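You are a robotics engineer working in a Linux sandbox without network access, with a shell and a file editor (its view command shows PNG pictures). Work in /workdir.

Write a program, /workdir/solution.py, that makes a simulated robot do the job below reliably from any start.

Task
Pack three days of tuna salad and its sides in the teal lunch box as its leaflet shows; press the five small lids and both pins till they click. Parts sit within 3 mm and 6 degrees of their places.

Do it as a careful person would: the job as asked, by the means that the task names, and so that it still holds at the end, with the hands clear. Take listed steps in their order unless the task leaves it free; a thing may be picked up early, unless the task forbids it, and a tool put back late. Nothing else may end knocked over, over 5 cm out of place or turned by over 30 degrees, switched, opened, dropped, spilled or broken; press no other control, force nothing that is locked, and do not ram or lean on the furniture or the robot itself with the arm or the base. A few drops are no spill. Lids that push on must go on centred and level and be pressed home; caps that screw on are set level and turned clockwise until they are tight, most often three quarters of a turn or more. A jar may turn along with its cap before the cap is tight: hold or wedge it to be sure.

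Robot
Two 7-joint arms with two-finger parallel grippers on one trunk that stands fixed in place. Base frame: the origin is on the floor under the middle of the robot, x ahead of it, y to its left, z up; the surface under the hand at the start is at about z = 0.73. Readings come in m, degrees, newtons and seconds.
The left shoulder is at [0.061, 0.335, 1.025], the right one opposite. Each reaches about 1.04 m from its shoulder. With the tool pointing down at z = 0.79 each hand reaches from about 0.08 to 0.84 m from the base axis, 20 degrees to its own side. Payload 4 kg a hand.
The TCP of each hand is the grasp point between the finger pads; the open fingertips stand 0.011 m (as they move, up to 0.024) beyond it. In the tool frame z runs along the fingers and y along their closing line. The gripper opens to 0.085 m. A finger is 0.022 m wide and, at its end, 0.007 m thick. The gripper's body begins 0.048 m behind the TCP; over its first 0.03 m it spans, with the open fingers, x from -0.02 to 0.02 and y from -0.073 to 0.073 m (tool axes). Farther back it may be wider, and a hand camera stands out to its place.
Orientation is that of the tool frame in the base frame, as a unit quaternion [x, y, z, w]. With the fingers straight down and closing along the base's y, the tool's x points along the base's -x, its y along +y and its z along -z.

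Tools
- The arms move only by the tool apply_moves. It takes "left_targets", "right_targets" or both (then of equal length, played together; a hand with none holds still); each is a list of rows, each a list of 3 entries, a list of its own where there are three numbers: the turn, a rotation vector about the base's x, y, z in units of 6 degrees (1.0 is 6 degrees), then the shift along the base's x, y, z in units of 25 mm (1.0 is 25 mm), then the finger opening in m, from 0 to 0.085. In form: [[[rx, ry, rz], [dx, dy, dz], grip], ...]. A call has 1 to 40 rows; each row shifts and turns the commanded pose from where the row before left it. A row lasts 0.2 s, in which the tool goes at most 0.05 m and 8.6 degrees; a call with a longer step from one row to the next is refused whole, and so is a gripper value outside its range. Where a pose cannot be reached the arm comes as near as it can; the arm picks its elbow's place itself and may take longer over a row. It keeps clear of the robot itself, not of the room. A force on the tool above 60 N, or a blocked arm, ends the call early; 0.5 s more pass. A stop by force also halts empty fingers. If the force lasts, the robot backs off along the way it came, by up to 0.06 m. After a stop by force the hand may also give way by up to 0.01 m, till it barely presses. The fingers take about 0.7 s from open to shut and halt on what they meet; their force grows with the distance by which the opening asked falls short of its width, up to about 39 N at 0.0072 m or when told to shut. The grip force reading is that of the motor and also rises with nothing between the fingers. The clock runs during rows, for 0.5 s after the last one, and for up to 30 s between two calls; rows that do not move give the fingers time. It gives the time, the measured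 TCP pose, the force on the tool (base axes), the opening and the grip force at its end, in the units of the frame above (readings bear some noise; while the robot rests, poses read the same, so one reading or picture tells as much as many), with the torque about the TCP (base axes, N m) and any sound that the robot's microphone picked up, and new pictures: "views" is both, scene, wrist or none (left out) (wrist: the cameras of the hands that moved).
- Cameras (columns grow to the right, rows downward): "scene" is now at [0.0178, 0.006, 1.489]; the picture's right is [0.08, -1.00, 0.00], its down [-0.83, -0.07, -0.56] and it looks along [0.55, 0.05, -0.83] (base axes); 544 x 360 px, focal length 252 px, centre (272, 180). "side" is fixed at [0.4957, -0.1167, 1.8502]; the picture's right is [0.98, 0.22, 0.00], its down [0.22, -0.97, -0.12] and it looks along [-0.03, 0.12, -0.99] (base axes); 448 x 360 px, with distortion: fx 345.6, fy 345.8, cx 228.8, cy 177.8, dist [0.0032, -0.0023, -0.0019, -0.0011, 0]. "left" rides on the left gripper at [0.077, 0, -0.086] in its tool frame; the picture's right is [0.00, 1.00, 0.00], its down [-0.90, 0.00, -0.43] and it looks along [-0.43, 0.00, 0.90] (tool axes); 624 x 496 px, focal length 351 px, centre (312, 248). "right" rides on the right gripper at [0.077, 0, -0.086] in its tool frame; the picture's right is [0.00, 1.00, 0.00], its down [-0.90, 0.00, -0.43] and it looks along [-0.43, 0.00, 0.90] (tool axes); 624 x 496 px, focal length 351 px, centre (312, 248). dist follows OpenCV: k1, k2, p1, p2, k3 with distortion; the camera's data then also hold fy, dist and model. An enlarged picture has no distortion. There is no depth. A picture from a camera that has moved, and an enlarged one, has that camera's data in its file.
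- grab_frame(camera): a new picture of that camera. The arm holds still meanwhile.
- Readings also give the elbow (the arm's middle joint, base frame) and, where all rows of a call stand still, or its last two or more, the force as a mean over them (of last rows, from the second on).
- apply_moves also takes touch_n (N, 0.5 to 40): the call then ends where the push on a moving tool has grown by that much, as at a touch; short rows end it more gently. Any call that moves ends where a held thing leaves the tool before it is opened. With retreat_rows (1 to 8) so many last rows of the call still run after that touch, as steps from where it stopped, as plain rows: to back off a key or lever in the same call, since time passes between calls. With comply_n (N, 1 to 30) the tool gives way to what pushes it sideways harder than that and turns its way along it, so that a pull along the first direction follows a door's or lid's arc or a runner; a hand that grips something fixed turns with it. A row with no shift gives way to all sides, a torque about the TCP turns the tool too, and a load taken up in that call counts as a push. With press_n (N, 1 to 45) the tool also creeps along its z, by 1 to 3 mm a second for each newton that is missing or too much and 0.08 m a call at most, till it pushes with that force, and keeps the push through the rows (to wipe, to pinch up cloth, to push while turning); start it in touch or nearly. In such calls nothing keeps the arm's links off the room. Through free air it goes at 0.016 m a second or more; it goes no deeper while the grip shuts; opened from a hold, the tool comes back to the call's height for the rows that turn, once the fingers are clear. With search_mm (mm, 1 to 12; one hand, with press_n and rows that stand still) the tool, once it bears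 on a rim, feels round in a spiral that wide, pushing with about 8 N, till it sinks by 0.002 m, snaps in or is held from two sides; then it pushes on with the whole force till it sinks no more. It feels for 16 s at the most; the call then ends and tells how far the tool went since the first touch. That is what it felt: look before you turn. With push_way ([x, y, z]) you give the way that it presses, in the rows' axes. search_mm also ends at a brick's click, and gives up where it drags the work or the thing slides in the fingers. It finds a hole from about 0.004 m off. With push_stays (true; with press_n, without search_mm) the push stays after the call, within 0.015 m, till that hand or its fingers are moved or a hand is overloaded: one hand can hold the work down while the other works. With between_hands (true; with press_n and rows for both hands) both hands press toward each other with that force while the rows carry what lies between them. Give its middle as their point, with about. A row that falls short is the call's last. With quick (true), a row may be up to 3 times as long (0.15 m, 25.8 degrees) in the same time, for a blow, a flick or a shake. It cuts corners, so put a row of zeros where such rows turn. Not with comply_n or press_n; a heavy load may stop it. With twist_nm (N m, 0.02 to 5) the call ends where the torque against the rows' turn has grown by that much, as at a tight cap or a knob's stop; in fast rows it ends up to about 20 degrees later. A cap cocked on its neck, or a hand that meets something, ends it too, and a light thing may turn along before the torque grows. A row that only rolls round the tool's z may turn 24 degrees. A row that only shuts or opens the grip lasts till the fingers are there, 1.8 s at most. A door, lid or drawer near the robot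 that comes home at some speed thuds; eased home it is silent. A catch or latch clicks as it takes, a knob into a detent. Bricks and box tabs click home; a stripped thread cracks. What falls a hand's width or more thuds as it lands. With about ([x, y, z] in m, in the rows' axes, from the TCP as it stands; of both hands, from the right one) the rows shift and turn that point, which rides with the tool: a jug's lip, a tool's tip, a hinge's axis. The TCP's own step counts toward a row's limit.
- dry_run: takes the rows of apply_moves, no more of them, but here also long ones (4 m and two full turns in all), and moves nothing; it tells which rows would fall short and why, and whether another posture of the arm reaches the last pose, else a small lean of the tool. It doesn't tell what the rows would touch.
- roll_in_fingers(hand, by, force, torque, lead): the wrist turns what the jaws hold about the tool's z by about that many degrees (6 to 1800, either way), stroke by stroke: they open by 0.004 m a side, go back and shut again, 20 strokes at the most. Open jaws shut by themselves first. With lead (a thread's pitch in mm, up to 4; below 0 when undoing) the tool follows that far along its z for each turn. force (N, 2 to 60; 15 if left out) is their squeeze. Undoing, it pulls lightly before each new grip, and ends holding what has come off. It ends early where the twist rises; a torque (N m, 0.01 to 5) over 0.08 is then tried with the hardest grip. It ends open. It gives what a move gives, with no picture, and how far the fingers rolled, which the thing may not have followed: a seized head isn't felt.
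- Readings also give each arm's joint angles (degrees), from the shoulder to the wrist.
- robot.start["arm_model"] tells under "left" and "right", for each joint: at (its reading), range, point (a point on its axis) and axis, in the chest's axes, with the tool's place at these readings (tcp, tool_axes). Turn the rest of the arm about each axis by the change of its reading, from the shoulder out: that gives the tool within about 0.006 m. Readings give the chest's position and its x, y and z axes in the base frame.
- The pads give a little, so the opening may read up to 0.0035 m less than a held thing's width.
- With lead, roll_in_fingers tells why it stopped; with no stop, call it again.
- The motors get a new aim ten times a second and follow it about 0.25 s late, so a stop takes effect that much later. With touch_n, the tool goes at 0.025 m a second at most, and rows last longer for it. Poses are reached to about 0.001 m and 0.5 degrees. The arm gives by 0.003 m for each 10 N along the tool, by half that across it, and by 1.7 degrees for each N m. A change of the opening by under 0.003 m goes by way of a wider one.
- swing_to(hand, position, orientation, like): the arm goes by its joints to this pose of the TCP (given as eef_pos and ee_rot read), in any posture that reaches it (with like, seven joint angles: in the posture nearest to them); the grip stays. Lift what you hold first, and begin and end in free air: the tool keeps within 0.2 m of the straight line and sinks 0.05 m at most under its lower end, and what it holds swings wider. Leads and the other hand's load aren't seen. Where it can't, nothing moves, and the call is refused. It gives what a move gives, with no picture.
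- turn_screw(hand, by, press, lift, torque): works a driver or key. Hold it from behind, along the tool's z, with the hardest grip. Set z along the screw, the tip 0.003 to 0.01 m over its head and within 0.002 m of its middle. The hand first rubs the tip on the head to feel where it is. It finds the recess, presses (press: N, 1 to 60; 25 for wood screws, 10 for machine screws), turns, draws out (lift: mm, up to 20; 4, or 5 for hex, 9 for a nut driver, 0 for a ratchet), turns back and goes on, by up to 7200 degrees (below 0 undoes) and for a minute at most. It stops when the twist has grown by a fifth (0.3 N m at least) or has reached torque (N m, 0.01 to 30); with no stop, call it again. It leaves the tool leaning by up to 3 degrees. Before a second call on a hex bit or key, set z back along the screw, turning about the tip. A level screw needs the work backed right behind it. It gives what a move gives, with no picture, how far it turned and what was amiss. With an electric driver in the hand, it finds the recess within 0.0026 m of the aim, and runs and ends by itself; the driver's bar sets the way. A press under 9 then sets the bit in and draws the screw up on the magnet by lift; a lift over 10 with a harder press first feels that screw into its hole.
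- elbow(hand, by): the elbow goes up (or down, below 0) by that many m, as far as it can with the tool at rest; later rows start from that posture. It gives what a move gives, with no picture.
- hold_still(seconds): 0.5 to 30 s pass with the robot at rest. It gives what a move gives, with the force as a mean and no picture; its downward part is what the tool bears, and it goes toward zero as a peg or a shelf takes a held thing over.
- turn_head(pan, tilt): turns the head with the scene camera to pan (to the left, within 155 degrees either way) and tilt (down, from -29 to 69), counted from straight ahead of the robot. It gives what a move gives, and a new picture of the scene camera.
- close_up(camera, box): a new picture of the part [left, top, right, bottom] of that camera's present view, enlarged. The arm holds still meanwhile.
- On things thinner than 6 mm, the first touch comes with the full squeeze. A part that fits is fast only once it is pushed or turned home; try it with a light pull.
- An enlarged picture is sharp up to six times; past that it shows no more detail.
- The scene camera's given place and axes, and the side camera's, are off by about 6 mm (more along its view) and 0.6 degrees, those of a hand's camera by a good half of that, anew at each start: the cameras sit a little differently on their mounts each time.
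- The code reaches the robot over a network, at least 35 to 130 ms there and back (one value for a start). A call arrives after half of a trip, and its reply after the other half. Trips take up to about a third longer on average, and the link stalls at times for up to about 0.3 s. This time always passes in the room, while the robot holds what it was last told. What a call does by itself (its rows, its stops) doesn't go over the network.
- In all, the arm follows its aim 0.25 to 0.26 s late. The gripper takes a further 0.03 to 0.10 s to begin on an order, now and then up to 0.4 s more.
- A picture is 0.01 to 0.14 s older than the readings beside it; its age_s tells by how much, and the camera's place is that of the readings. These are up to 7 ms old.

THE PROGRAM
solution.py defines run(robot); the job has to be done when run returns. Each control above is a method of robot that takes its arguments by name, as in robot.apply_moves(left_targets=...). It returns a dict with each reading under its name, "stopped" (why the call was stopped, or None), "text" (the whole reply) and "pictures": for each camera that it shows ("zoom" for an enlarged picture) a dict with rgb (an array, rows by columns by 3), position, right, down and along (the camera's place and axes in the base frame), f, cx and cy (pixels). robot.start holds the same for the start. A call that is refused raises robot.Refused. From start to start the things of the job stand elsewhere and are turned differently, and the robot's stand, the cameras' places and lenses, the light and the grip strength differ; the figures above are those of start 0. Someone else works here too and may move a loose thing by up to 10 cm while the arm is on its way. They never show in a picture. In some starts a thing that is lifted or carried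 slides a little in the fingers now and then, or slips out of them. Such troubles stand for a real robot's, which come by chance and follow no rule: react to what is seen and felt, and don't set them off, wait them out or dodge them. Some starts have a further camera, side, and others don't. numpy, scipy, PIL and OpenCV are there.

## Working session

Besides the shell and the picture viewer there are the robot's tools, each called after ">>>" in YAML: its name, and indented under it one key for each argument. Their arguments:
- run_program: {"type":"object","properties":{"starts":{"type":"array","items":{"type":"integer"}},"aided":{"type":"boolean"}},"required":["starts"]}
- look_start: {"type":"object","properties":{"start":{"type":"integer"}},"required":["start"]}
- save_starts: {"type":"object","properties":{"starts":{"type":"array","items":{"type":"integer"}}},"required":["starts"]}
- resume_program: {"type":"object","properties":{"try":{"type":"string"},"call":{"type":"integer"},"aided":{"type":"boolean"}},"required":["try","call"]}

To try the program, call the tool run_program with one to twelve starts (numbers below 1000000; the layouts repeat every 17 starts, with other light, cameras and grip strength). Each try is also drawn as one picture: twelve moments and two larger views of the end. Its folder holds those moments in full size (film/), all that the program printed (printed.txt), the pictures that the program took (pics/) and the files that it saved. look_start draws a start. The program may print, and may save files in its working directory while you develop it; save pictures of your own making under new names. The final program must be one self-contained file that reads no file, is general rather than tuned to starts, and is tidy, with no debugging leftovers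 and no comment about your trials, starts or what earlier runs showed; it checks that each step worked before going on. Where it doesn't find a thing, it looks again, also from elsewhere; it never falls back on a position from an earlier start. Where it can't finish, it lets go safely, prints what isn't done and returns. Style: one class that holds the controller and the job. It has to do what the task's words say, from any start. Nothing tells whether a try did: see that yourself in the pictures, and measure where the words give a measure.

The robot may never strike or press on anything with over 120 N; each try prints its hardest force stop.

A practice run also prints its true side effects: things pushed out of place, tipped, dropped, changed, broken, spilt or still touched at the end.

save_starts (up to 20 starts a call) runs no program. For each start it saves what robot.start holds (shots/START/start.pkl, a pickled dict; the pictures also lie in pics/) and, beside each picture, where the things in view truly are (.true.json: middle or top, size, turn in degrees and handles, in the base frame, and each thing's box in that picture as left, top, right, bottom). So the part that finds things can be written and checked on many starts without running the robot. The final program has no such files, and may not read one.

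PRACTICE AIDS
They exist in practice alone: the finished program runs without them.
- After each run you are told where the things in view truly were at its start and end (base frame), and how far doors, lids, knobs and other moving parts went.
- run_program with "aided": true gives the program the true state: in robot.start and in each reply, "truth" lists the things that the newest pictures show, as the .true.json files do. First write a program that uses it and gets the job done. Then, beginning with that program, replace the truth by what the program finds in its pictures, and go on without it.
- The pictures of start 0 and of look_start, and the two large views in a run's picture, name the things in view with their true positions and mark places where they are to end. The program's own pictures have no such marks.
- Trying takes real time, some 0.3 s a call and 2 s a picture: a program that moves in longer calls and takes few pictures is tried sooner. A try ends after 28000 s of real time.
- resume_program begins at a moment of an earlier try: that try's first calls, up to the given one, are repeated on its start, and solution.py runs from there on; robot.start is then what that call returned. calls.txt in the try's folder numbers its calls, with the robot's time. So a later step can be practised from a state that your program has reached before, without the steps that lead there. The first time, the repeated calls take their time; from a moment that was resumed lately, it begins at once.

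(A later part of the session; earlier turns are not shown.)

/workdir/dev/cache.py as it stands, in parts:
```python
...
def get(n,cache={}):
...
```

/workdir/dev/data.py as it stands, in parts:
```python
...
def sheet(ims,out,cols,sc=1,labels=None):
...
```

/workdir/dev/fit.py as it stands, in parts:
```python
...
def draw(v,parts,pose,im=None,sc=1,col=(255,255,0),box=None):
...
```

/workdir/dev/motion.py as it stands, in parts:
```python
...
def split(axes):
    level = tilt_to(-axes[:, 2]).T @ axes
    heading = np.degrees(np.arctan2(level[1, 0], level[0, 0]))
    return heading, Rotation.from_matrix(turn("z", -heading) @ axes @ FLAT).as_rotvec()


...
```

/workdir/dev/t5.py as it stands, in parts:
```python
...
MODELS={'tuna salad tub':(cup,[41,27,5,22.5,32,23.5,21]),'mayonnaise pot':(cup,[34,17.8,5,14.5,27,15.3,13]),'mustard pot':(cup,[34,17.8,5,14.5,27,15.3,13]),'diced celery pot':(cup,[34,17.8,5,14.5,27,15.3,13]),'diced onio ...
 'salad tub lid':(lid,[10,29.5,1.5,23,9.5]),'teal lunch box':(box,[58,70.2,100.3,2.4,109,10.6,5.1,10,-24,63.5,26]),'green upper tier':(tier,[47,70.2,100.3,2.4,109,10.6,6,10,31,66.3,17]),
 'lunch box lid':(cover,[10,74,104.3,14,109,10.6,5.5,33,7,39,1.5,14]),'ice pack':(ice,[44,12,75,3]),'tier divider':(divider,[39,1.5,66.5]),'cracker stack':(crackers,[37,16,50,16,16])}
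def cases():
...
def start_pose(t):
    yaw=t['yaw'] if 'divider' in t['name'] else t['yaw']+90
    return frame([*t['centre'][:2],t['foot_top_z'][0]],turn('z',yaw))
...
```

View /tmp/a.png

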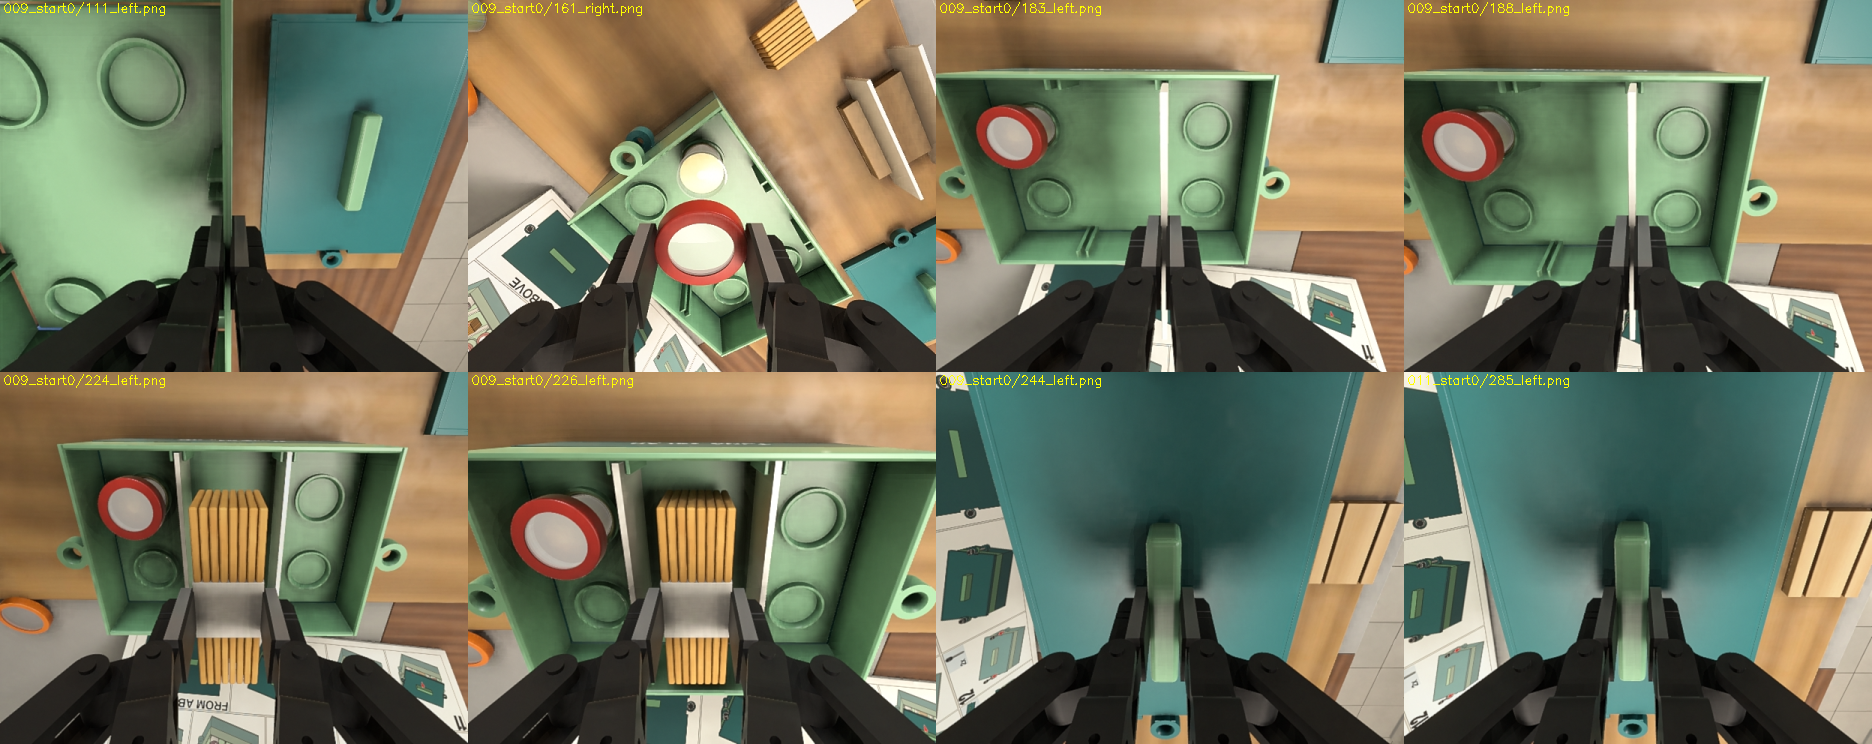

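```bash
cd /workdir/dev; sed -i "s/yaw=t\['yaw'\] if 'divider' in t\['name'\] else/yaw=t['yaw'] if 'divider' in t['name'] or 'cracker' in t['name'] else/; s/def divider(h,hx,hy): return .*/def divider(h,hx,hy): return [(slab(0,h,hx,hy,0.1),None),(outline(h,hx,hy,0.1),(0,0,1))]/" t5.py; python3 t5.py divider cracker; python3 - <<'E'
from t5 import *
C=cases(); ims=[]
for nm in('tier divider','cracker stack'):
    f,p=MODELS[nm]
    for n,t,W in C[nm][:20:4 if 'div' in nm else 4][:4]:
        for v in W: v.image=v.image.astype(np.float32); v.rgb=np.clip(v.image,0,255).astype(np.uint8)
        T,s,_=fit(W,f(*p),start_pose(t),[3,3,1,2,2,2]); print(n,t['tilt'],round(s,2),((T[:3,3]-start_pose(t)[:3,3])*1000).round(1),Rotation.from_matrix(T[:3,:3]).as_euler('xyz',degrees=True).round(1))
        ims.append(draw(W[1],f(*p),T))
Q='/workdir/runs/011_start0/pics/'
ims=ims[:4]+ims[4:6]+[cv2.imread(Q+k)[...,::-1] for k in('296_right.png','302_right.png')]
sheet(ims,'/tmp/a.png',4,0.75)
E
```

```text
tier divider [39.0, 1.5, 66.5] 0.706 [-0.35  0.1  -0.01] [0.74 0.33 0.06]
tier divider [38.0, 1.5, 66.7] 0.732 [-0.28  0.07  0.04] [0.75 0.37 0.04]
cracker stack [37.0, 16.0, 50.0, 16.0, 16.0] 0.66 [-0.24  0.16 -0.05] [0.27 0.4  0.03]
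cracker stack [37.0, 15.6, 49.6, 16.2, 16.0] 0.765 [-0.19  0.14  0.04] [0.26 0.28 0.03]
1 0 0.87 [-2.4  0.3 -0.6] [-0.   3.2  0. ]
4 0 0.93 [ 0.6 -0.7  1.1] [-0.9 -0.8 -0. ]
6 0 0.85 [-0.7 -0.3  0.1] [0.1 0.6 1.6]
9 0 0.86 [0.3 0.2 1.1] [ 1.5 -0.2 -0.2]
1 0 0.75 [-0.3  0.3 -0.5] [  0.1   0.  -90. ]
6 0 0.66 [-0.6 -0.1 -0.2] [ 0.6  0.4 99.7]
13 0 0.74 [-0.9 -0.7 -0.5] [  0.1  -1.  -89.6]
```

View /tmp/a.png

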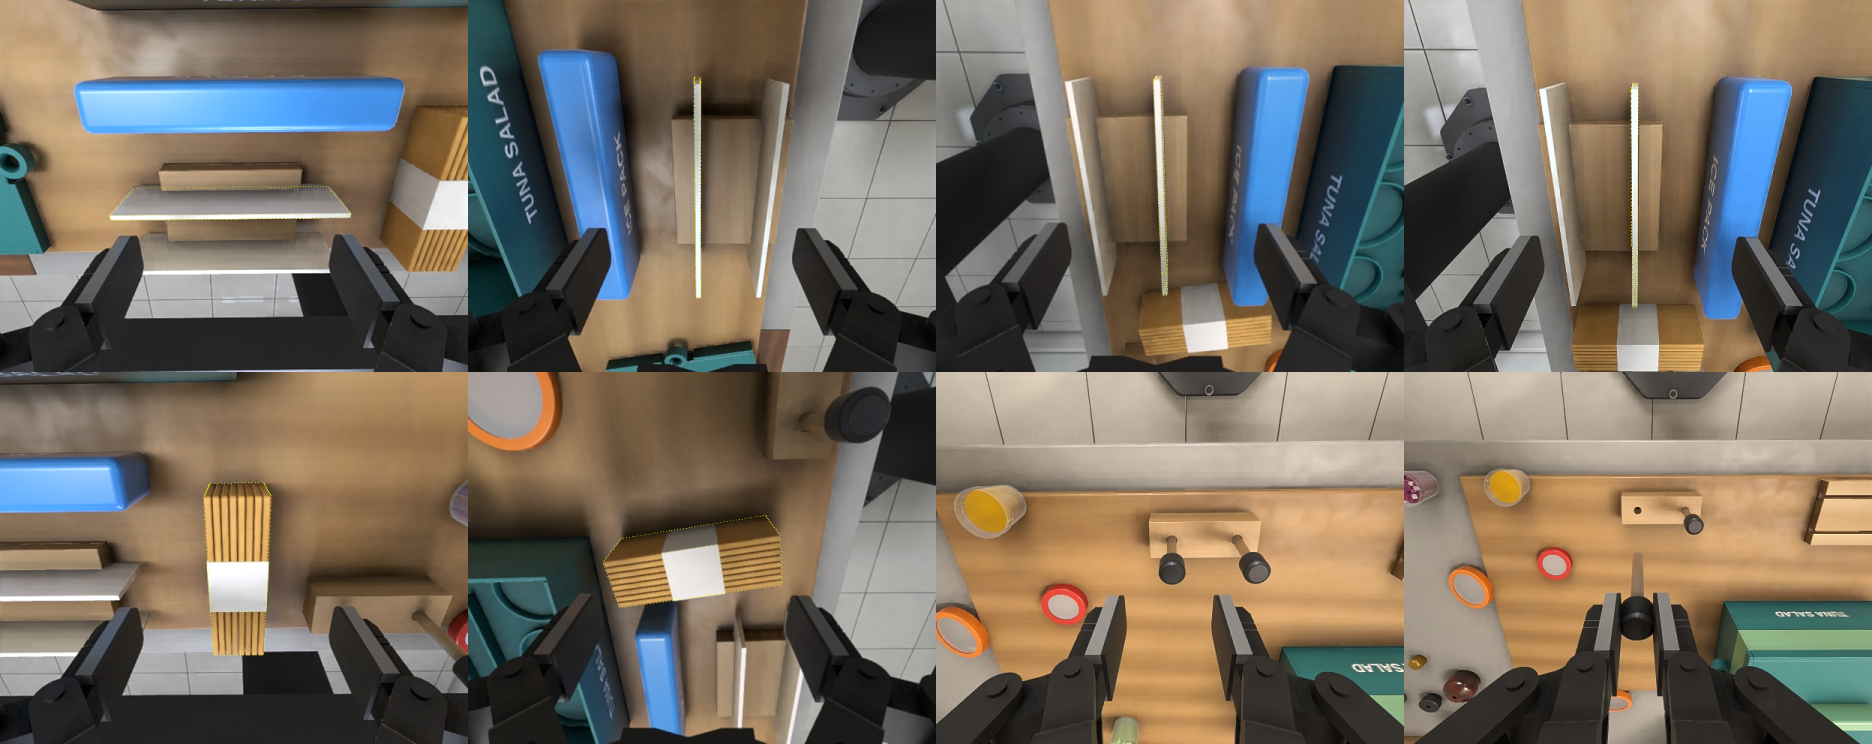

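```bash
cd /workdir
cd dev; cat > p1_shapes.py <<'E'
"""Packs the tuna salad lunch box, step by step as its leaflet shows.

The hand cameras survey the table and are calibrated on the way. Each part is found by its colours, measured by
fitting its outline, and looked at again before it is gripped, while it is held and after it is put down.
Poses are 4 x 4 matrices in metres; the parts' own measures are given in millimetres.
"""
from itertools import combinations
from types import SimpleNamespace

import cv2
import numpy as np
from scipy.optimize import least_squares
from scipy.spatial import cKDTree
from scipy.spatial.transform import Rotation

MM = 0.001
UP = np.array([0.0, 0.0, 1.0])


# ---------------------------------------------------------------------------------------------------- geometry

def turn(axis, degrees):
    return Rotation.from_euler(axis, degrees, degrees=True).as_matrix()


def frame(place=(0, 0, 0), axes=np.eye(3)):
    pose = np.eye(4)
    pose[:3, :3], pose[:3, 3] = axes, place
    return pose


def nudge(six):
    return frame(six[:3], Rotation.from_rotvec(six[3:]).as_matrix())


def carry(pose, points):
    return points @ pose[:3, :3].T + pose[:3, 3]


def raised(pose, by):
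    return frame(UP * by) @ pose


def angle_between(one, other):
    return np.degrees(np.arctan2(np.linalg.norm(np.cross(one, other)), np.dot(one, other)))


def tilt(pose):
    return angle_between(pose[:3, 2], UP)


def block(xs, ys, zs):
    """The corners of a block."""
    return np.array([[x, y, z] for x in xs for y in ys for z in zs]) * MM


def outline(z, half_x, half_y=None, radius=0.2, at=(0, 0)):
    """The corners of a level rectangle with rounded corners, or of a circle if only one half size is given."""
    if half_y is None:
        half_y = radius = half_x
    angle = np.radians(np.arange(3.75, 360, 7.5))
    ring = np.column_stack([np.cos(angle), np.sin(angle)])
    flat = np.sign(ring) * (np.array([half_x, half_y]) - radius) + ring * radius + at
    return np.column_stack([flat, np.full(len(flat), z)]) * MM


def evenly(corners, count):
    """Evenly spaced points around a closed polygon, and the side on which each lies."""
    loop = np.vstack([corners, corners[:1]])
    along = np.r_[0, np.cumsum(np.linalg.norm(np.diff(loop, axis=0), axis=1))]
    at = (np.arange(count(along[-1])) + 0.5) * along[-1] / count(along[-1])
    return np.column_stack([np.interp(at, along, column) for column in loop.T]), np.searchsorted(along, at) - 1


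def dots(*measures, **more):
    """Points every 2.5 mm around an outline."""
    return evenly(outline(*measures, **more), lambda length: int(length / 0.0025) + 4)[0]


def slab(bottom, top, half_x, half_y, edge):
    """The corners of a block with rounded edges, or of such a cylinder if half_y is None."""
    levels = [(bottom, edge), (bottom + 0.3 * edge, 0.3 * edge), (bottom + edge, 0),
              (top - edge, 0), (top - 0.3 * edge, 0.3 * edge), (top, edge)]
    return np.vstack([outline(z, half_x - inset, half_y and half_y - inset, edge - inset + 0.05)
                      for z, inset in levels])


# ------------------------------------------------------------------------------------------------------- parts

# Bounds of hue, saturation, brightness and grain, in pictures balanced on the grey strips of the fingers.
COLOURS = {
    "teal": ((172, 0.20, 0.10, 0), (197, 1, 2, 9)),
    "dark teal": ((172, 0.20, 0.05, 0), (197, 1, 0.5, 9)),
    "mint": ((115, 0.10, 0.30, 0), (160, 0.45, 2, 9)),
    "blue": ((200, 0.25, 0.35, 0), (222, 1, 2, 9)),
    "white": ((0, 0, 0.75, 0), (360, 0.16, 2, 9)),
    "grey": ((0, 0, 0.35, 0), (360, 0.16, 2, 9)),
    "black": ((0, 0, 0, 0), (360, 0.35, 0.3, 9)),
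    "wood": ((26, 0.28, 0.25, 0), (39, 0.62, 1.1, 9)),
    "cracker": ((28, 0.35, 0.50, 0), (45, 0.9, 2, 9)),
    "orange": ((15, 0.35, 0.65, 0), (29, 1, 2, 9)),
    "red": ((-14, 0.25, 0.45, 0), (10, 1, 2, 9)),
    "tuna": ((5, 0.15, 0.40, 0.35), (50, 0.45, 2, 9)),
    "mustard": ((38, 0.30, 0.55, 0), (56, 1, 2, 9)),
    "mayonnaise": ((42, 0.04, 0.75, 0), (75, 0.30, 2, 9)),
    "celery": ((68, 0.17, 0.35, 0), (100, 0.8, 2, 9)),
    "onion": ((-55, 0.12, 0.30, 0), (-20, 0.8, 2, 9)),
}
# How the colour differs inside an edge from outside it; with None any difference counts.
BLUER, LIGHTER, DARKER = (0, 0, 1), (0.33, 0.33, 0.33), (-0.33, -0.33, -0.33)


def kind(size, edges, marks, width, depth, count=1, hollow=False, grip_at=0, clicks=False, rolls=False):
    """A kind of part. Its frame stands in the middle of its underside, with y along its length.

    size: half sizes and height, with None for the second half size of a round part. edges: convex pieces whose
    silhouettes show. marks: (colour, weight, points) that tell it from other things. It is gripped across x, where
    it is `width` thick and `grip_at` from its middle, with the fingertips `depth` under its top.
    """
    half_x, half_y, height = size
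    body = [dots(z, half_x, half_y) for z in (0, height / 2, height)]
    if not hollow:
        body += [dots(height, half_x * share, half_y and half_y * share) for share in (0.3, 0.65)]
    return SimpleNamespace(
        edges=edges, marks=marks, body=np.vstack(body), count=count, clicks=clicks, rolls=rolls, hollow=hollow,
        round=half_y is None, radius=np.hypot(half_x, half_y or 0) * MM, half_x=half_x * MM, height=height * MM,
        width=width * MM, depth=depth * MM, grip_at=grip_at * MM)


def cup(colour, rim, base, height, collar, filling, level, count=1):
    shell = np.vstack([outline(height, rim), outline(height - collar, rim), outline(0, base)])
    content = np.vstack([outline(level, filling), outline(1, base - 0.9)])
    disc = np.vstack([dots(level, filling * share) for share in (0.2, 0.45, 0.7)])
    return kind((rim, None, height), [(shell, BLUER), (outline(level, filling), None), (content, None)],
                [(colour, 1, disc), (colour, -1, dots(level, rim + 8))],
                width=2 * rim, depth=10, count=count, rolls=True)


def small_lid(colour, rim, window, count):
    marks = [(colour, 0.7, dots(9, (rim + window) / 2)), (colour, -0.5, dots(9, rim + 6)),
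             ("grey", 0.3, dots(9, window - 5)), (colour, -0.5, dots(9, window - 5))]
    return kind((rim, None, 10), [(slab(0, 10, rim, None, 1.2), None), (outline(8.8, window), None)], marks,
                width=2 * rim, depth=7, count=count, clicks=True)


def ears(z, hole):
    return [(outline(z, radius, at=(0, y)), None) for y in (-EAR, EAR) for radius in (10.6, hole)]


def tray(colour, height, hole, rings, ring, inside):
    edges = [(outline(height, 70.1, 100.0), None), (outline(height, 68.1, 98.0), None), *ears(height, hole)]
    edges += [(outline(10.3, ring, at=at), None) for at in rings]
    marks = [(colour, 0.5, dots(height, 68, 98)), (colour, -0.5, dots(height, 80, 110)), *inside]
    shape = kind((70, 100, height), edges, marks, width=2.7, depth=25, hollow=True, grip_at=69)
    shape.body = np.vstack([shape.body, dots(height, 68, 98), *[dots(height, 10.6, at=(0, y)) for y in (-EAR, EAR)]])
    return shape


def box_lid():
    edges = [(slab(0, 9.5, 73.8, 103.9, 0.3), None), (slab(14, 32, 6.9, 39.4, 1.3), None), *ears(13.5, 6.3)]
    marks = [("teal", 0.5, dots(12, 68, 98)), ("mint", 0.5, dots(31, 3, 35)), ("teal", -0.5, dots(12, 82, 112))]
    shape = kind((74, 104, 13), edges, marks, width=14.2, depth=15)
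    shape.body, shape.height = np.vstack([shape.body, dots(32.5, 7, 39)]), 32.5 * MM
    return shape


def pin():
    edges = [(slab(60, 75, 8, None, 1.5), DARKER), (slab(0, 58, 3.5, None, 1), None)]
    marks = [("black", 1, np.vstack([dots(68, 2), dots(68, 4.5)])), ("black", -1, dots(68, 17))]
    shape = kind((8, None, 75), edges, marks, width=15.9, depth=13, count=2, clicks=True, rolls=True)
    shape.body = np.vstack([dots(60, 8), dots(75, 8), dots(75, 4), *[dots(z, 3.5) for z in range(0, 60, 10)]])
    return shape


EAR = 109.1
TUB_RINGS = [(-23.8, y) for y in (62.9, 0, -62.9)]
POT_RINGS = {"mustard": (-31, 66), "mayonnaise": (31, 66), "onion": (-31, -66), "celery": (31, -66)}
CRACKER_ENDS = np.vstack([dots(37, 10, 10, at=(0, y)) for y in (-33, 33)])
KINDS = {
    "box": tray("teal", 57.3, 5.1, TUB_RINGS, 26.2,
                [("dark teal", 0.5, dots(20, 35, 60)), ("mint", -1, dots(30, 3, 30))]),
    "tier": tray("mint", 46.5, 6.2, POT_RINGS.values(), 16.8, [("mint", 0.5, dots(20, 35, 60))]),
    "box lid": box_lid(),
    "ice pack": kind((12, 75, 43.5), [(slab(0, 43.5, 12, 74.7, 4.2), (-0.5, 0, 0.5))],
                     [("blue", 1, dots(42, 7, 69)), ("blue", -1, dots(42, 21, 85))], width=24, depth=18),
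    "crackers": kind((16, 50, 37), [(slab(0, 37, 15.7, 49.7, 0.3), None), (outline(37, 16.1, 16), BLUER)],
                     [("white", 0.5, dots(37, 10, 10)), ("cracker", 0.5, CRACKER_ENDS), ("white", -0.5, CRACKER_ENDS),
                      ("white", -0.5, dots(37, 26, 26))], width=31.8, depth=10),
    "divider": kind((1.5, 66.6, 38.5), [(outline(38.5, 1.5, 66.6), BLUER), (slab(0, 38.5, 1.5, 66.6, 0.1), None)],
                    [("white", 1, dots(38, 0.3, 64)), ("white", -1, dots(38, 10, 72))], width=3, depth=14, count=2),
    "pin": pin(),
    "orange lid": small_lid("orange", 29.5, 23.4, count=3),
    "red lid": small_lid("red", 20.6, 14.5, count=2),
    "tub": cup("tuna", 27, 23.3, 41, 4, 23.5, 31, count=3),
    **{name: cup(name, 17.8, 14.3, 34.5, 6.6, 15.9, 27.3) for name in ("onion", "celery", "mustard", "mayonnaise")},
}


# ------------------------------------------------------------------------------------------------------- robot

HANDS = ("left", "right")
SHOULDERS = {"left": np.array([0.061, 0.335, 1.025]), "right": np.array([0.061, -0.335, 1.025])}
UPPER_ARM, FOREARM, WRIST = 0.42, 0.314, 0.31
WIDEST = 0.085
FLAT = np.diag([1.0, -1.0, -1.0])
MOUNT = frame((0.077, 0, -0.086), turn("y", -25.47) @ turn("z", 90))


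def tool_axes(heading, pitch=0.0):
    """Fingers down, the camera on the side that `heading` points to; pitch leans the fingertips that way."""
    return turn("z", heading) @ turn("y", -pitch) @ FLAT


def heading_and_lean(axes):
    x, y, z, w = Rotation.from_matrix(axes @ FLAT).as_quat()
    heading = (np.degrees(2 * np.arctan2(z, w)) + 180) % 360 - 180
    return heading, Rotation.from_matrix(turn("z", -heading) @ axes @ FLAT).as_rotvec()


def fingertip(opening):
    """How far the fingertips stand beyond the TCP."""
    return np.sqrt(0.05715 ** 2 - (0.0376 - (WIDEST - opening) / 2) ** 2) - 0.0322


def pad_edges(opening):
    """The grey strips and dark faces of the two pads, in the tool frame."""
    pieces, half = [], opening / MM / 2
    for side in (-1, 1):
        face = [side * half, side * (half + 1.7)]
        pieces.append((block([10.8], [face[1], side * (half + 6.9)], [-26, 8.8]), LIGHTER))
        pieces.append((np.vstack([block([-10.8, 10.8], face, [-26, 7.3]), block([-9.7, 9.7], face, [9.9]),
                                  block([-7.1, 7.1], face, [11])]), DARKER))
    return pieces


def hand_pieces(opening):
    """Convex pieces that cover what the hand's camera sees of the gripper, in the tool frame."""
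    half, tip = opening / MM / 2, fingertip(opening) / MM
    pieces = [block([-20, 20], [-40, 40], [-48, -80])]
    for side in (-1, 1):
        pieces.append(block([-12, 12], side * np.array([half - 0.5, half + 8]), [tip + 1, tip - 38]))
        pieces.append(block([-9, 9], side * np.array([half, half + 15]), [tip - 6, tip - 45]))
        pieces.append(np.vstack([block([-15, 15], side * np.array([half + 3, half + 20]), [tip - 36]),
                                 block([-20, 20], side * np.array([half - 2, half + 36]), [tip - 50]),
                                 block([-20, 20], side * np.array([15, 73]), [-65])]))
    return pieces


def clearance(tool, width, opening, points):
    """The least gap between the points and a gripper that comes in along its z and closes from `opening` to `width`.

    A gap ahead of the fingers counts threefold, since touch guards that direction.
    """
    x, y, z = carry(np.linalg.inv(tool), points).T / MM
    inner, half, tip = width / MM / 2, opening / MM / 2, fingertip(width) / MM
    pieces = [(-11, 11, inner, half + 7, tip), (-8, 8, inner, half + 13.5, tip - 6.5),
              (-18, 18, inner, half + 33, tip - 40), (-20, 20, -73, 73, -48), (-40, 40, -45, 45, -72),
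              (-55, 102, -45, 45, -85)]
    return MM * min(np.max([x0 - x, x - x1, y0 - abs(y), abs(y) - y1, 3 * (z - front)], axis=0).min(initial=99)
                    for x0, x1, y0, y1, front in pieces)


def strain(hand, tool):
    """How awkward a tool pose is for an arm with its elbow up: 0 is easy, 1 and more is out of reach."""
    line = tool[:3, 3] - WRIST * tool[:3, 2] - SHOULDERS[hand]
    span = np.linalg.norm(line)
    if not 0.28 < span < 0.725:
        return 1.0
    line, above = line / span, UP - line * line[2] / span ** 2
    ahead = (span ** 2 + FOREARM ** 2 - UPPER_ARM ** 2) / (2 * span)
    forearm = line * ahead - above / np.linalg.norm(above) * np.sqrt(FOREARM ** 2 - ahead ** 2)
    bend = angle_between(forearm, tool[:3, 2])
    roll = angle_between(forearm - tool[:3, 2] * (forearm @ tool[:3, 2]), tool[:3, 0])
    heading = abs(heading_and_lean(tool[:3, :3])[0])
    return max(0.0, (span - 0.685) / 0.04, (roll - 70) / 65, (heading - 140) / 25, (35 - bend) / 20, (bend - 95) / 15)
E
cat > p2_vision.py <<'E'


# ------------------------------------------------------------------------------------------------------ vision

def project(view, points):
    seen = (points - view.pose[:3, 3]) @ view.pose[:3, :3]
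    return view.centre + view.f * seen[..., :2] / np.maximum(seen[..., 2:], 0.01)


def blot_out(view, pieces):
    """A copy of the view in which whatever lies behind these convex pieces counts as unseen."""
    clear = view.clear.copy()
    for points in pieces:
        cv2.fillConvexPoly(clear, cv2.convexHull(project(view, points).round().astype(np.int32)), 0)
    return SimpleNamespace(**{**vars(view), "clear": clear})


def colour_map(view, colour):
    """1 where the view shows that colour, else 0."""
    if not view.maps:
        grey = view.image.mean(axis=2)
        scale = view.f / 351
        coarse = cv2.GaussianBlur(grey, (0, 0), 2 * scale)
        grain = 10 * abs(cv2.GaussianBlur(grey, (0, 0), 0.7 * scale) - coarse) / (coarse + 10)
        hsv = cv2.cvtColor(cv2.GaussianBlur(view.image, (0, 0), 0.8) / 255, cv2.COLOR_RGB2HSV)
        view.maps["hsv"] = np.dstack([hsv, cv2.GaussianBlur(grain, (0, 0), 2 * scale)]).astype(np.float16)
    if colour not in view.maps:
        low, high = np.array(COLOURS[colour], np.float32)
        values = view.maps["hsv"].astype(np.float32)
        values[..., 0] = (values[..., 0] - low[0]) % 360 + low[0]
        view.maps[colour] = ((values >= low) & (values <= high)).all(axis=2).astype(np.uint8)
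    return view.maps[colour]


def likeness(views, shape, pose):
    """How well the colours in the views suit that part at that pose, up to 1."""
    total = 0.0
    for colour, weight, points in shape.marks:
        hits = seen = 0
        for view in views:
            at = project(view, carry(pose, points)).astype(np.float32)[None]
            clear = cv2.remap(view.clear, at, None, cv2.INTER_NEAREST)
            hits += np.sum(clear * cv2.remap(colour_map(view, colour), at, None, cv2.INTER_NEAREST))
            seen += np.sum(clear)
        total += weight * hits / (seen + 1.0)
    return total


def edge_profiles(view, points, contrast, pivot, step):
    """Edge strength across each stretch of a convex piece's silhouette, and how a move of the piece shifts it."""
    hull = points[cv2.convexHull(project(view, points).astype(np.float32), returnPoints=False)[:, 0]]
    spots, side = evenly(hull, lambda length: 4 * max(int(length / 0.004), 10))
    corners = project(view, hull)
    normal = (np.roll(corners, -1, axis=0) - corners)[side, ::-1] * [1, -1]
    normal /= np.linalg.norm(normal, axis=1, keepdims=True) + 1e-9
    at, depth = project(view, spots), np.maximum((spots - view.pose[:3, 3]) @ view.pose[:3, 2], 0.01)
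    pitch = max(0.6, step * view.f / depth.mean())
    grid = (at[:, None] + normal[:, None] * pitch * np.arange(-16.5, 17)[:, None]).astype(np.float32)
    seen = cv2.remap(view.clear, grid[:, 14:20].copy(), None, cv2.INTER_NEAREST).reshape(-1, 24).all(axis=1)
    colour = cv2.remap(view.image, grid, None, cv2.INTER_LINEAR, borderMode=cv2.BORDER_REPLICATE)
    colour = colour.reshape(-1, 4, 34, 3).mean(axis=1)
    drop = (colour[:, :-3] + colour[:, 1:-2] - colour[:, 2:-1] - colour[:, 3:]) / 2
    edge = np.linalg.norm(drop, axis=2) / 1.73 if contrast is None else np.maximum(drop @ np.float32(contrast), 0)
    slope = np.column_stack([normal * view.f, -np.sum(normal * (at - view.centre), axis=1)]) / depth[:, None]
    slope = slope @ view.pose[:3, :3].T / pitch
    lever = np.hstack([slope, np.cross(spots - pivot, slope)]).reshape(-1, 4, 6).mean(axis=1)
    return edge[seen], lever[seen]


def fit_edges(views, edges, pose, spread, about, steps=(0.8, 0.4, 0.25, 0.25)):
    """Moves a part till its silhouettes lie on the edges in the views; gives its pose and the share of them found.

    spread says how far it may be off, in mm and degrees, along and around the axes of the pose `about`.
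    """
    basis = np.kron(np.eye(2), about[:3, :3]) * np.r_[np.multiply(spread[:3], MM), np.radians(spread[3:])]
    pivot, total, chance = about[:3, 3].copy(), np.zeros(6), np.random.default_rng(0)
    for step in steps:
        found = [edge_profiles(view, carry(pose, points), contrast, pivot, step * MM)
                 for view in views for points, contrast in edges]
        if sum(len(edge) for edge, _ in found) < 12:
            return pose, 0.0
        edge, lever = np.vstack([edge for edge, _ in found]), np.vstack([lever for _, lever in found]) @ basis
        rows, before, middle, after = np.arange(len(edge)), edge[:, :-2], edge[:, 1:-1], edge[:, 2:]
        peak = (middle > before) & (middle >= after)
        place = np.arange(-14, 15) + peak * (after - before) / (2 * np.maximum(2 * middle - after - before, 1e-6))
        strength = (peak * middle ** 2 / (middle ** 2 + 16)).astype(np.float32)
        move = np.zeros(6)
        if step > 0.3:
            table = np.pad(cv2.GaussianBlur(strength, (0, 1), 1.2), ((0, 0), (1, 1)))
            reach = np.minimum(1, 4 / np.sqrt(np.mean(lever ** 2, axis=0) + 1e-9))
            for share in (1, 0.4):
                tries = move + np.vstack([np.zeros(6), chance.normal(size=(800, 6))]) * reach * share
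                columns = np.clip(np.float32(tries) @ np.float32(lever.T) + 15.5, 0, 30).astype(np.int32)
                move = tries[np.argmax(table[rows, columns].mean(axis=1) - 0.002 * np.sum((tries + total) ** 2, 1))]
        for tolerance in (2.5, 2.0, 1.5, 1.5):
            miss = place - (lever @ move)[:, None]
            weight = strength * np.exp(-0.5 * (miss / tolerance) ** 2)
            best = weight.argmax(axis=1)
            miss, weight = miss[rows, best], weight[rows, best]
            move = move + np.linalg.solve(lever.T @ (lever * weight[:, None]) / 4 + np.eye(6),
                                          lever.T @ (weight * miss) / 4 - total - move)
        total += move
        pose = frame(pivot) @ nudge(basis @ move) @ frame(-pivot) @ pose
        pivot += (basis @ move)[:3]
    return pose, float(weight.mean())


def cross_rays(one, pixels, other, other_pixels):
    """For matched pixels of two views: by how much their rays miss each other, where, and the size of a pixel there."""
    rays = [np.column_stack([(at - view.centre) / view.f, np.ones(len(at))]) @ view.pose[:3, :3].T
            for view, at in ((one, pixels), (other, other_pixels))]
    base, normal = other.pose[:3, 3] - one.pose[:3, 3], np.cross(*rays)
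    size = np.sum(normal ** 2, axis=1) + 1e-12
    far, other_far = (np.sum(np.cross(base, ray) * normal, axis=1) / size for ray in rays[::-1])
    return (normal @ base / np.sqrt(size), one.pose[:3, 3] + rays[0] * far[:, None],
            np.hypot(far / one.f, other_far / other.f))


def match_features(views):
    sift = cv2.SIFT_create(contrastThreshold=0.012, enable_precise_upscale=True)
    features = []
    for view in views:
        keys, looks = sift.detectAndCompute(cv2.cvtColor(view.rgb, cv2.COLOR_RGB2GRAY),
                                            cv2.erode(view.clear, np.ones((41, 41))))
        small = [index for index, key in enumerate(keys) if key.size < 14]
        if len(small) > 2:
            features.append((view, np.array([keys[index].pt for index in small]), looks[small]))
    matches = []
    for (one, pixels, looks), (other, other_pixels, other_looks) in combinations(features, 2):
        pairs = [(best.queryIdx, best.trainIdx) for best, second in cv2.BFMatcher().knnMatch(looks, other_looks, k=2)
                 if best.distance < 0.75 * second.distance]
        if pairs:
            here, there = pixels[[pair[0] for pair in pairs]], other_pixels[[pair[1] for pair in pairs]]
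            miss, spot, _ = cross_rays(one, here, other, there)
            good = (abs(miss) < 0.01) & (spot[:, 2] > 0.65) & (spot[:, 2] < 1.0)
            if good.sum() > 2:
                matches.append((one, here[good], other, there[good]))
    return matches


def grid_over(middle, half, cell=0.002):
    return SimpleNamespace(corner=np.subtract(middle[:2], half), cell=cell,
                           size=tuple(int(2 * side / cell) for side in np.broadcast_to(half, 2)))


def cell_places(grid, chosen, z):
    return np.column_stack([grid.corner + grid.cell * np.argwhere(chosen), np.broadcast_to(z, grid.size)[chosen]])


def flatten(view, image, grid, z):
    """The image as it would lie on the level plane at height z, cell by cell of the grid."""
    axes = view.pose[:3, :3].T
    lens = np.array([[view.f, 0, view.centre[0]], [0, view.f, view.centre[1]], [0, 0, 1]])
    plane = np.column_stack([axes[:, 1] * grid.cell, axes[:, 0] * grid.cell,
                             axes @ (np.r_[grid.corner, z] - view.pose[:3, 3])])
    return cv2.warpPerspective(image, lens @ plane, grid.size[::-1], flags=cv2.INTER_LINEAR | cv2.WARP_INVERSE_MAP)


def colour_layer(views, colour, grid, z):
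    """For each cell at height z, the share of the views that show that colour there."""
    both = sum(flatten(view, np.float32(np.dstack([colour_map(view, colour) * view.clear, view.clear])), grid, z)
               for view in views)
    return both[..., 0] / (both[..., 1] + 0.4)


def colour_peaks(views, shape, grid, floors):
    """Upright poses on these floor heights at which the colours suit the part, best first."""
    layers, reach = {}, int((shape.radius + 0.02) / grid.cell)
    best, best_yaw, best_floor = (np.zeros(grid.size, np.float32) for _ in range(3))
    for yaw in [0] if shape.round else np.arange(-90, 90, 3 if shape.half_x < 0.005 else 6):
        for floor in floors:
            score = 0
            for colour, weight, points in shape.marks:
                layer = colour, round(floor + points[0, 2], 3)
                if layer not in layers:
                    layers[layer] = colour_layer(views, colour, grid, layer[1])
                kernel = np.zeros((2 * reach + 1, 2 * reach + 1), np.float32)
                cells = np.rint((points @ turn("z", yaw).T)[:, :2] / grid.cell).astype(int) + reach
                np.add.at(kernel, tuple(cells.T), weight / len(points))
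                score = score + cv2.filter2D(layers[layer], -1, kernel, borderType=cv2.BORDER_CONSTANT)
            best_yaw[score > best], best_floor[score > best] = yaw, floor
            best = np.maximum(best, score)
    while best.max() > 0.15:
        cell = np.unravel_index(best.argmax(), best.shape)
        pose = frame([*(grid.corner + grid.cell * np.array(cell)), best_floor[cell]], turn("z", best_yaw[cell]))
        yield pose
        around = carry(pose, shape.body + np.sign(shape.body) * 0.012)[:, :2]
        cv2.fillConvexPoly(best, cv2.convexHull(np.int32((around - grid.corner) / grid.cell)[:, ::-1].copy()), 0)


def laid_down(shape, place, heading):
    """The pose of a part that lies on its side over `place`, with its top toward `heading`."""
    return (frame(place + UP * 0.9 * shape.radius, turn("z", heading) @ turn("y", 84))
            @ frame((0, 0, -0.45 * shape.height)))


def upper_middle(shape, pose):
    return frame(carry(pose, UP * 0.75 * shape.height))


def measure(views, shape, rough):
    """The pose of a part whose colours show around `rough`, standing or lying, and how sure that is, up to 1."""
    middle = upper_middle(shape, rough)[:3, 3]
    views = [view for view in views if np.all(abs(project(view, middle) - view.centre) < 1.1 * view.f)]
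    spread = (4, 4, 4, 10, 10, 0) if shape.round else (4, 4, 4, 2, 2, 3)
    guesses = [rough] if shape.round else [rough, rough @ frame(axes=turn("z", 180))][:1 + shape.hollow]
    fits = [fit_edges(views, shape.edges, pose, spread, upper_middle(shape, pose)) for pose in guesses]
    if shape.rolls:
        lying = [laid_down(shape, rough[:3, 3], heading) for heading in range(0, 360, 30)]
        lying = [fit_edges(views, shape.edges, pose, (5, 5, 4, 3, 3, 12), frame(middle), (0.8, 0.5)) for pose in lying]
        pose = max(lying, key=lambda fit: fit[1])[0]
        fits.append(fit_edges(views, shape.edges, pose, (2, 2, 2, 3, 3, 4), frame(middle), (0.4, 0.25, 0.25)))
    return max(fits, key=lambda fit: fit[1])


def relief(views, grid, heights):
    """Points at which the fine detail of at least three views agrees: the edges of whatever stands on the table."""
    details = []
    for view in views:
        light = np.log(view.image.mean(axis=2) + 15)
        detail = cv2.GaussianBlur(light, (0, 0), 1) - cv2.GaussianBlur(light, (0, 0), 3)
        detail /= np.sqrt(cv2.GaussianBlur(detail ** 2, (0, 0), 3) + 0.012 ** 2)
        clear = cv2.erode(view.clear, np.ones((9, 9)))
        details.append(np.float32(np.dstack([detail * clear, clear])))
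    best, top = np.zeros(grid.size, np.float32), np.zeros(grid.size)
    for z in heights:
        total = squares = count = 0
        for view, detail in zip(views, details):
            flat, seen = cv2.split(flatten(view, detail, grid, z))
            total, squares, count = total + flat, squares + flat * flat, count + seen
        agreement = cv2.blur((total * total - squares) / (count * (count - 1) + 2), (5, 5)) * (count > 2.5)
        top[agreement > best] = z
        best = np.maximum(best, agreement)
    return cell_places(grid, best > 0.4, top)
E
cat > t6.py <<'E'
import sys,time,pickle; sys.path.insert(0,'/workdir/dev')
import cache, data
exec(open('p1_shapes.py').read()+open('p2_vision.py').read())
np.set_printoptions(suppress=True,linewidth=170)
NAMES={'box':'teal lunch box','tier':'green upper tier','box lid':'lunch box lid','ice pack':'ice pack','crackers':'cracker stack','divider':'tier divider','orange lid':'salad tub lid','tub':'tuna salad tub','onion':'diced onion pot','celery':'diced celery pot','mustard':'mustard pot','mayonnaise':'mayonnaise pot'}
for n in map(int,sys.argv[1:]):
    V,truth=cache.get(n); V=V[:12]
    for v in V: v.maps={}
    grid=grid_over((0.56,0.12),(0.33,0.64)); print('== start',n); t0=time.time()
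    for name,shape in KINDS.items():
        t=time.time(); s=''
        for k,rough in zip(range(shape.count+1),colour_peaks(V,shape,grid,(0.73,0.742))):
            c0=likeness(V,shape,rough)
            pose,sc=measure(V,shape,rough); c=carry(pose,UP*shape.height/2)
            T=[(np.linalg.norm(c-t['centre']),t['tilt']) for t in truth[:16] if t['name']==NAMES.get(name)]
            e=min(T) if T else (1,0)
            s+=' | %sc%.2f/%.2f e%.2f t%d '%('X ' if k==shape.count else '',c0,likeness(V,shape,pose),sc,tilt(pose))+('d%.1f t%d'%(e[0]*1000,e[1]) if e[0]<0.02 else '(%.3f,%.3f,%.3f)'%tuple(pose[:3,3]))
        print('%-10s'%name,s)
    print('time',round(time.time()-t0))
E
python3 t6.py 4 10
```

```text
== start 4Traceback (most recent call last):
  File "/workdir/dev/t6.py", line 13, in <module>
    c0=likeness(V,shape,rough)
  File "<string>", line 320, in likeness
OverflowError: Python integer -1 out of bounds for uint64
```

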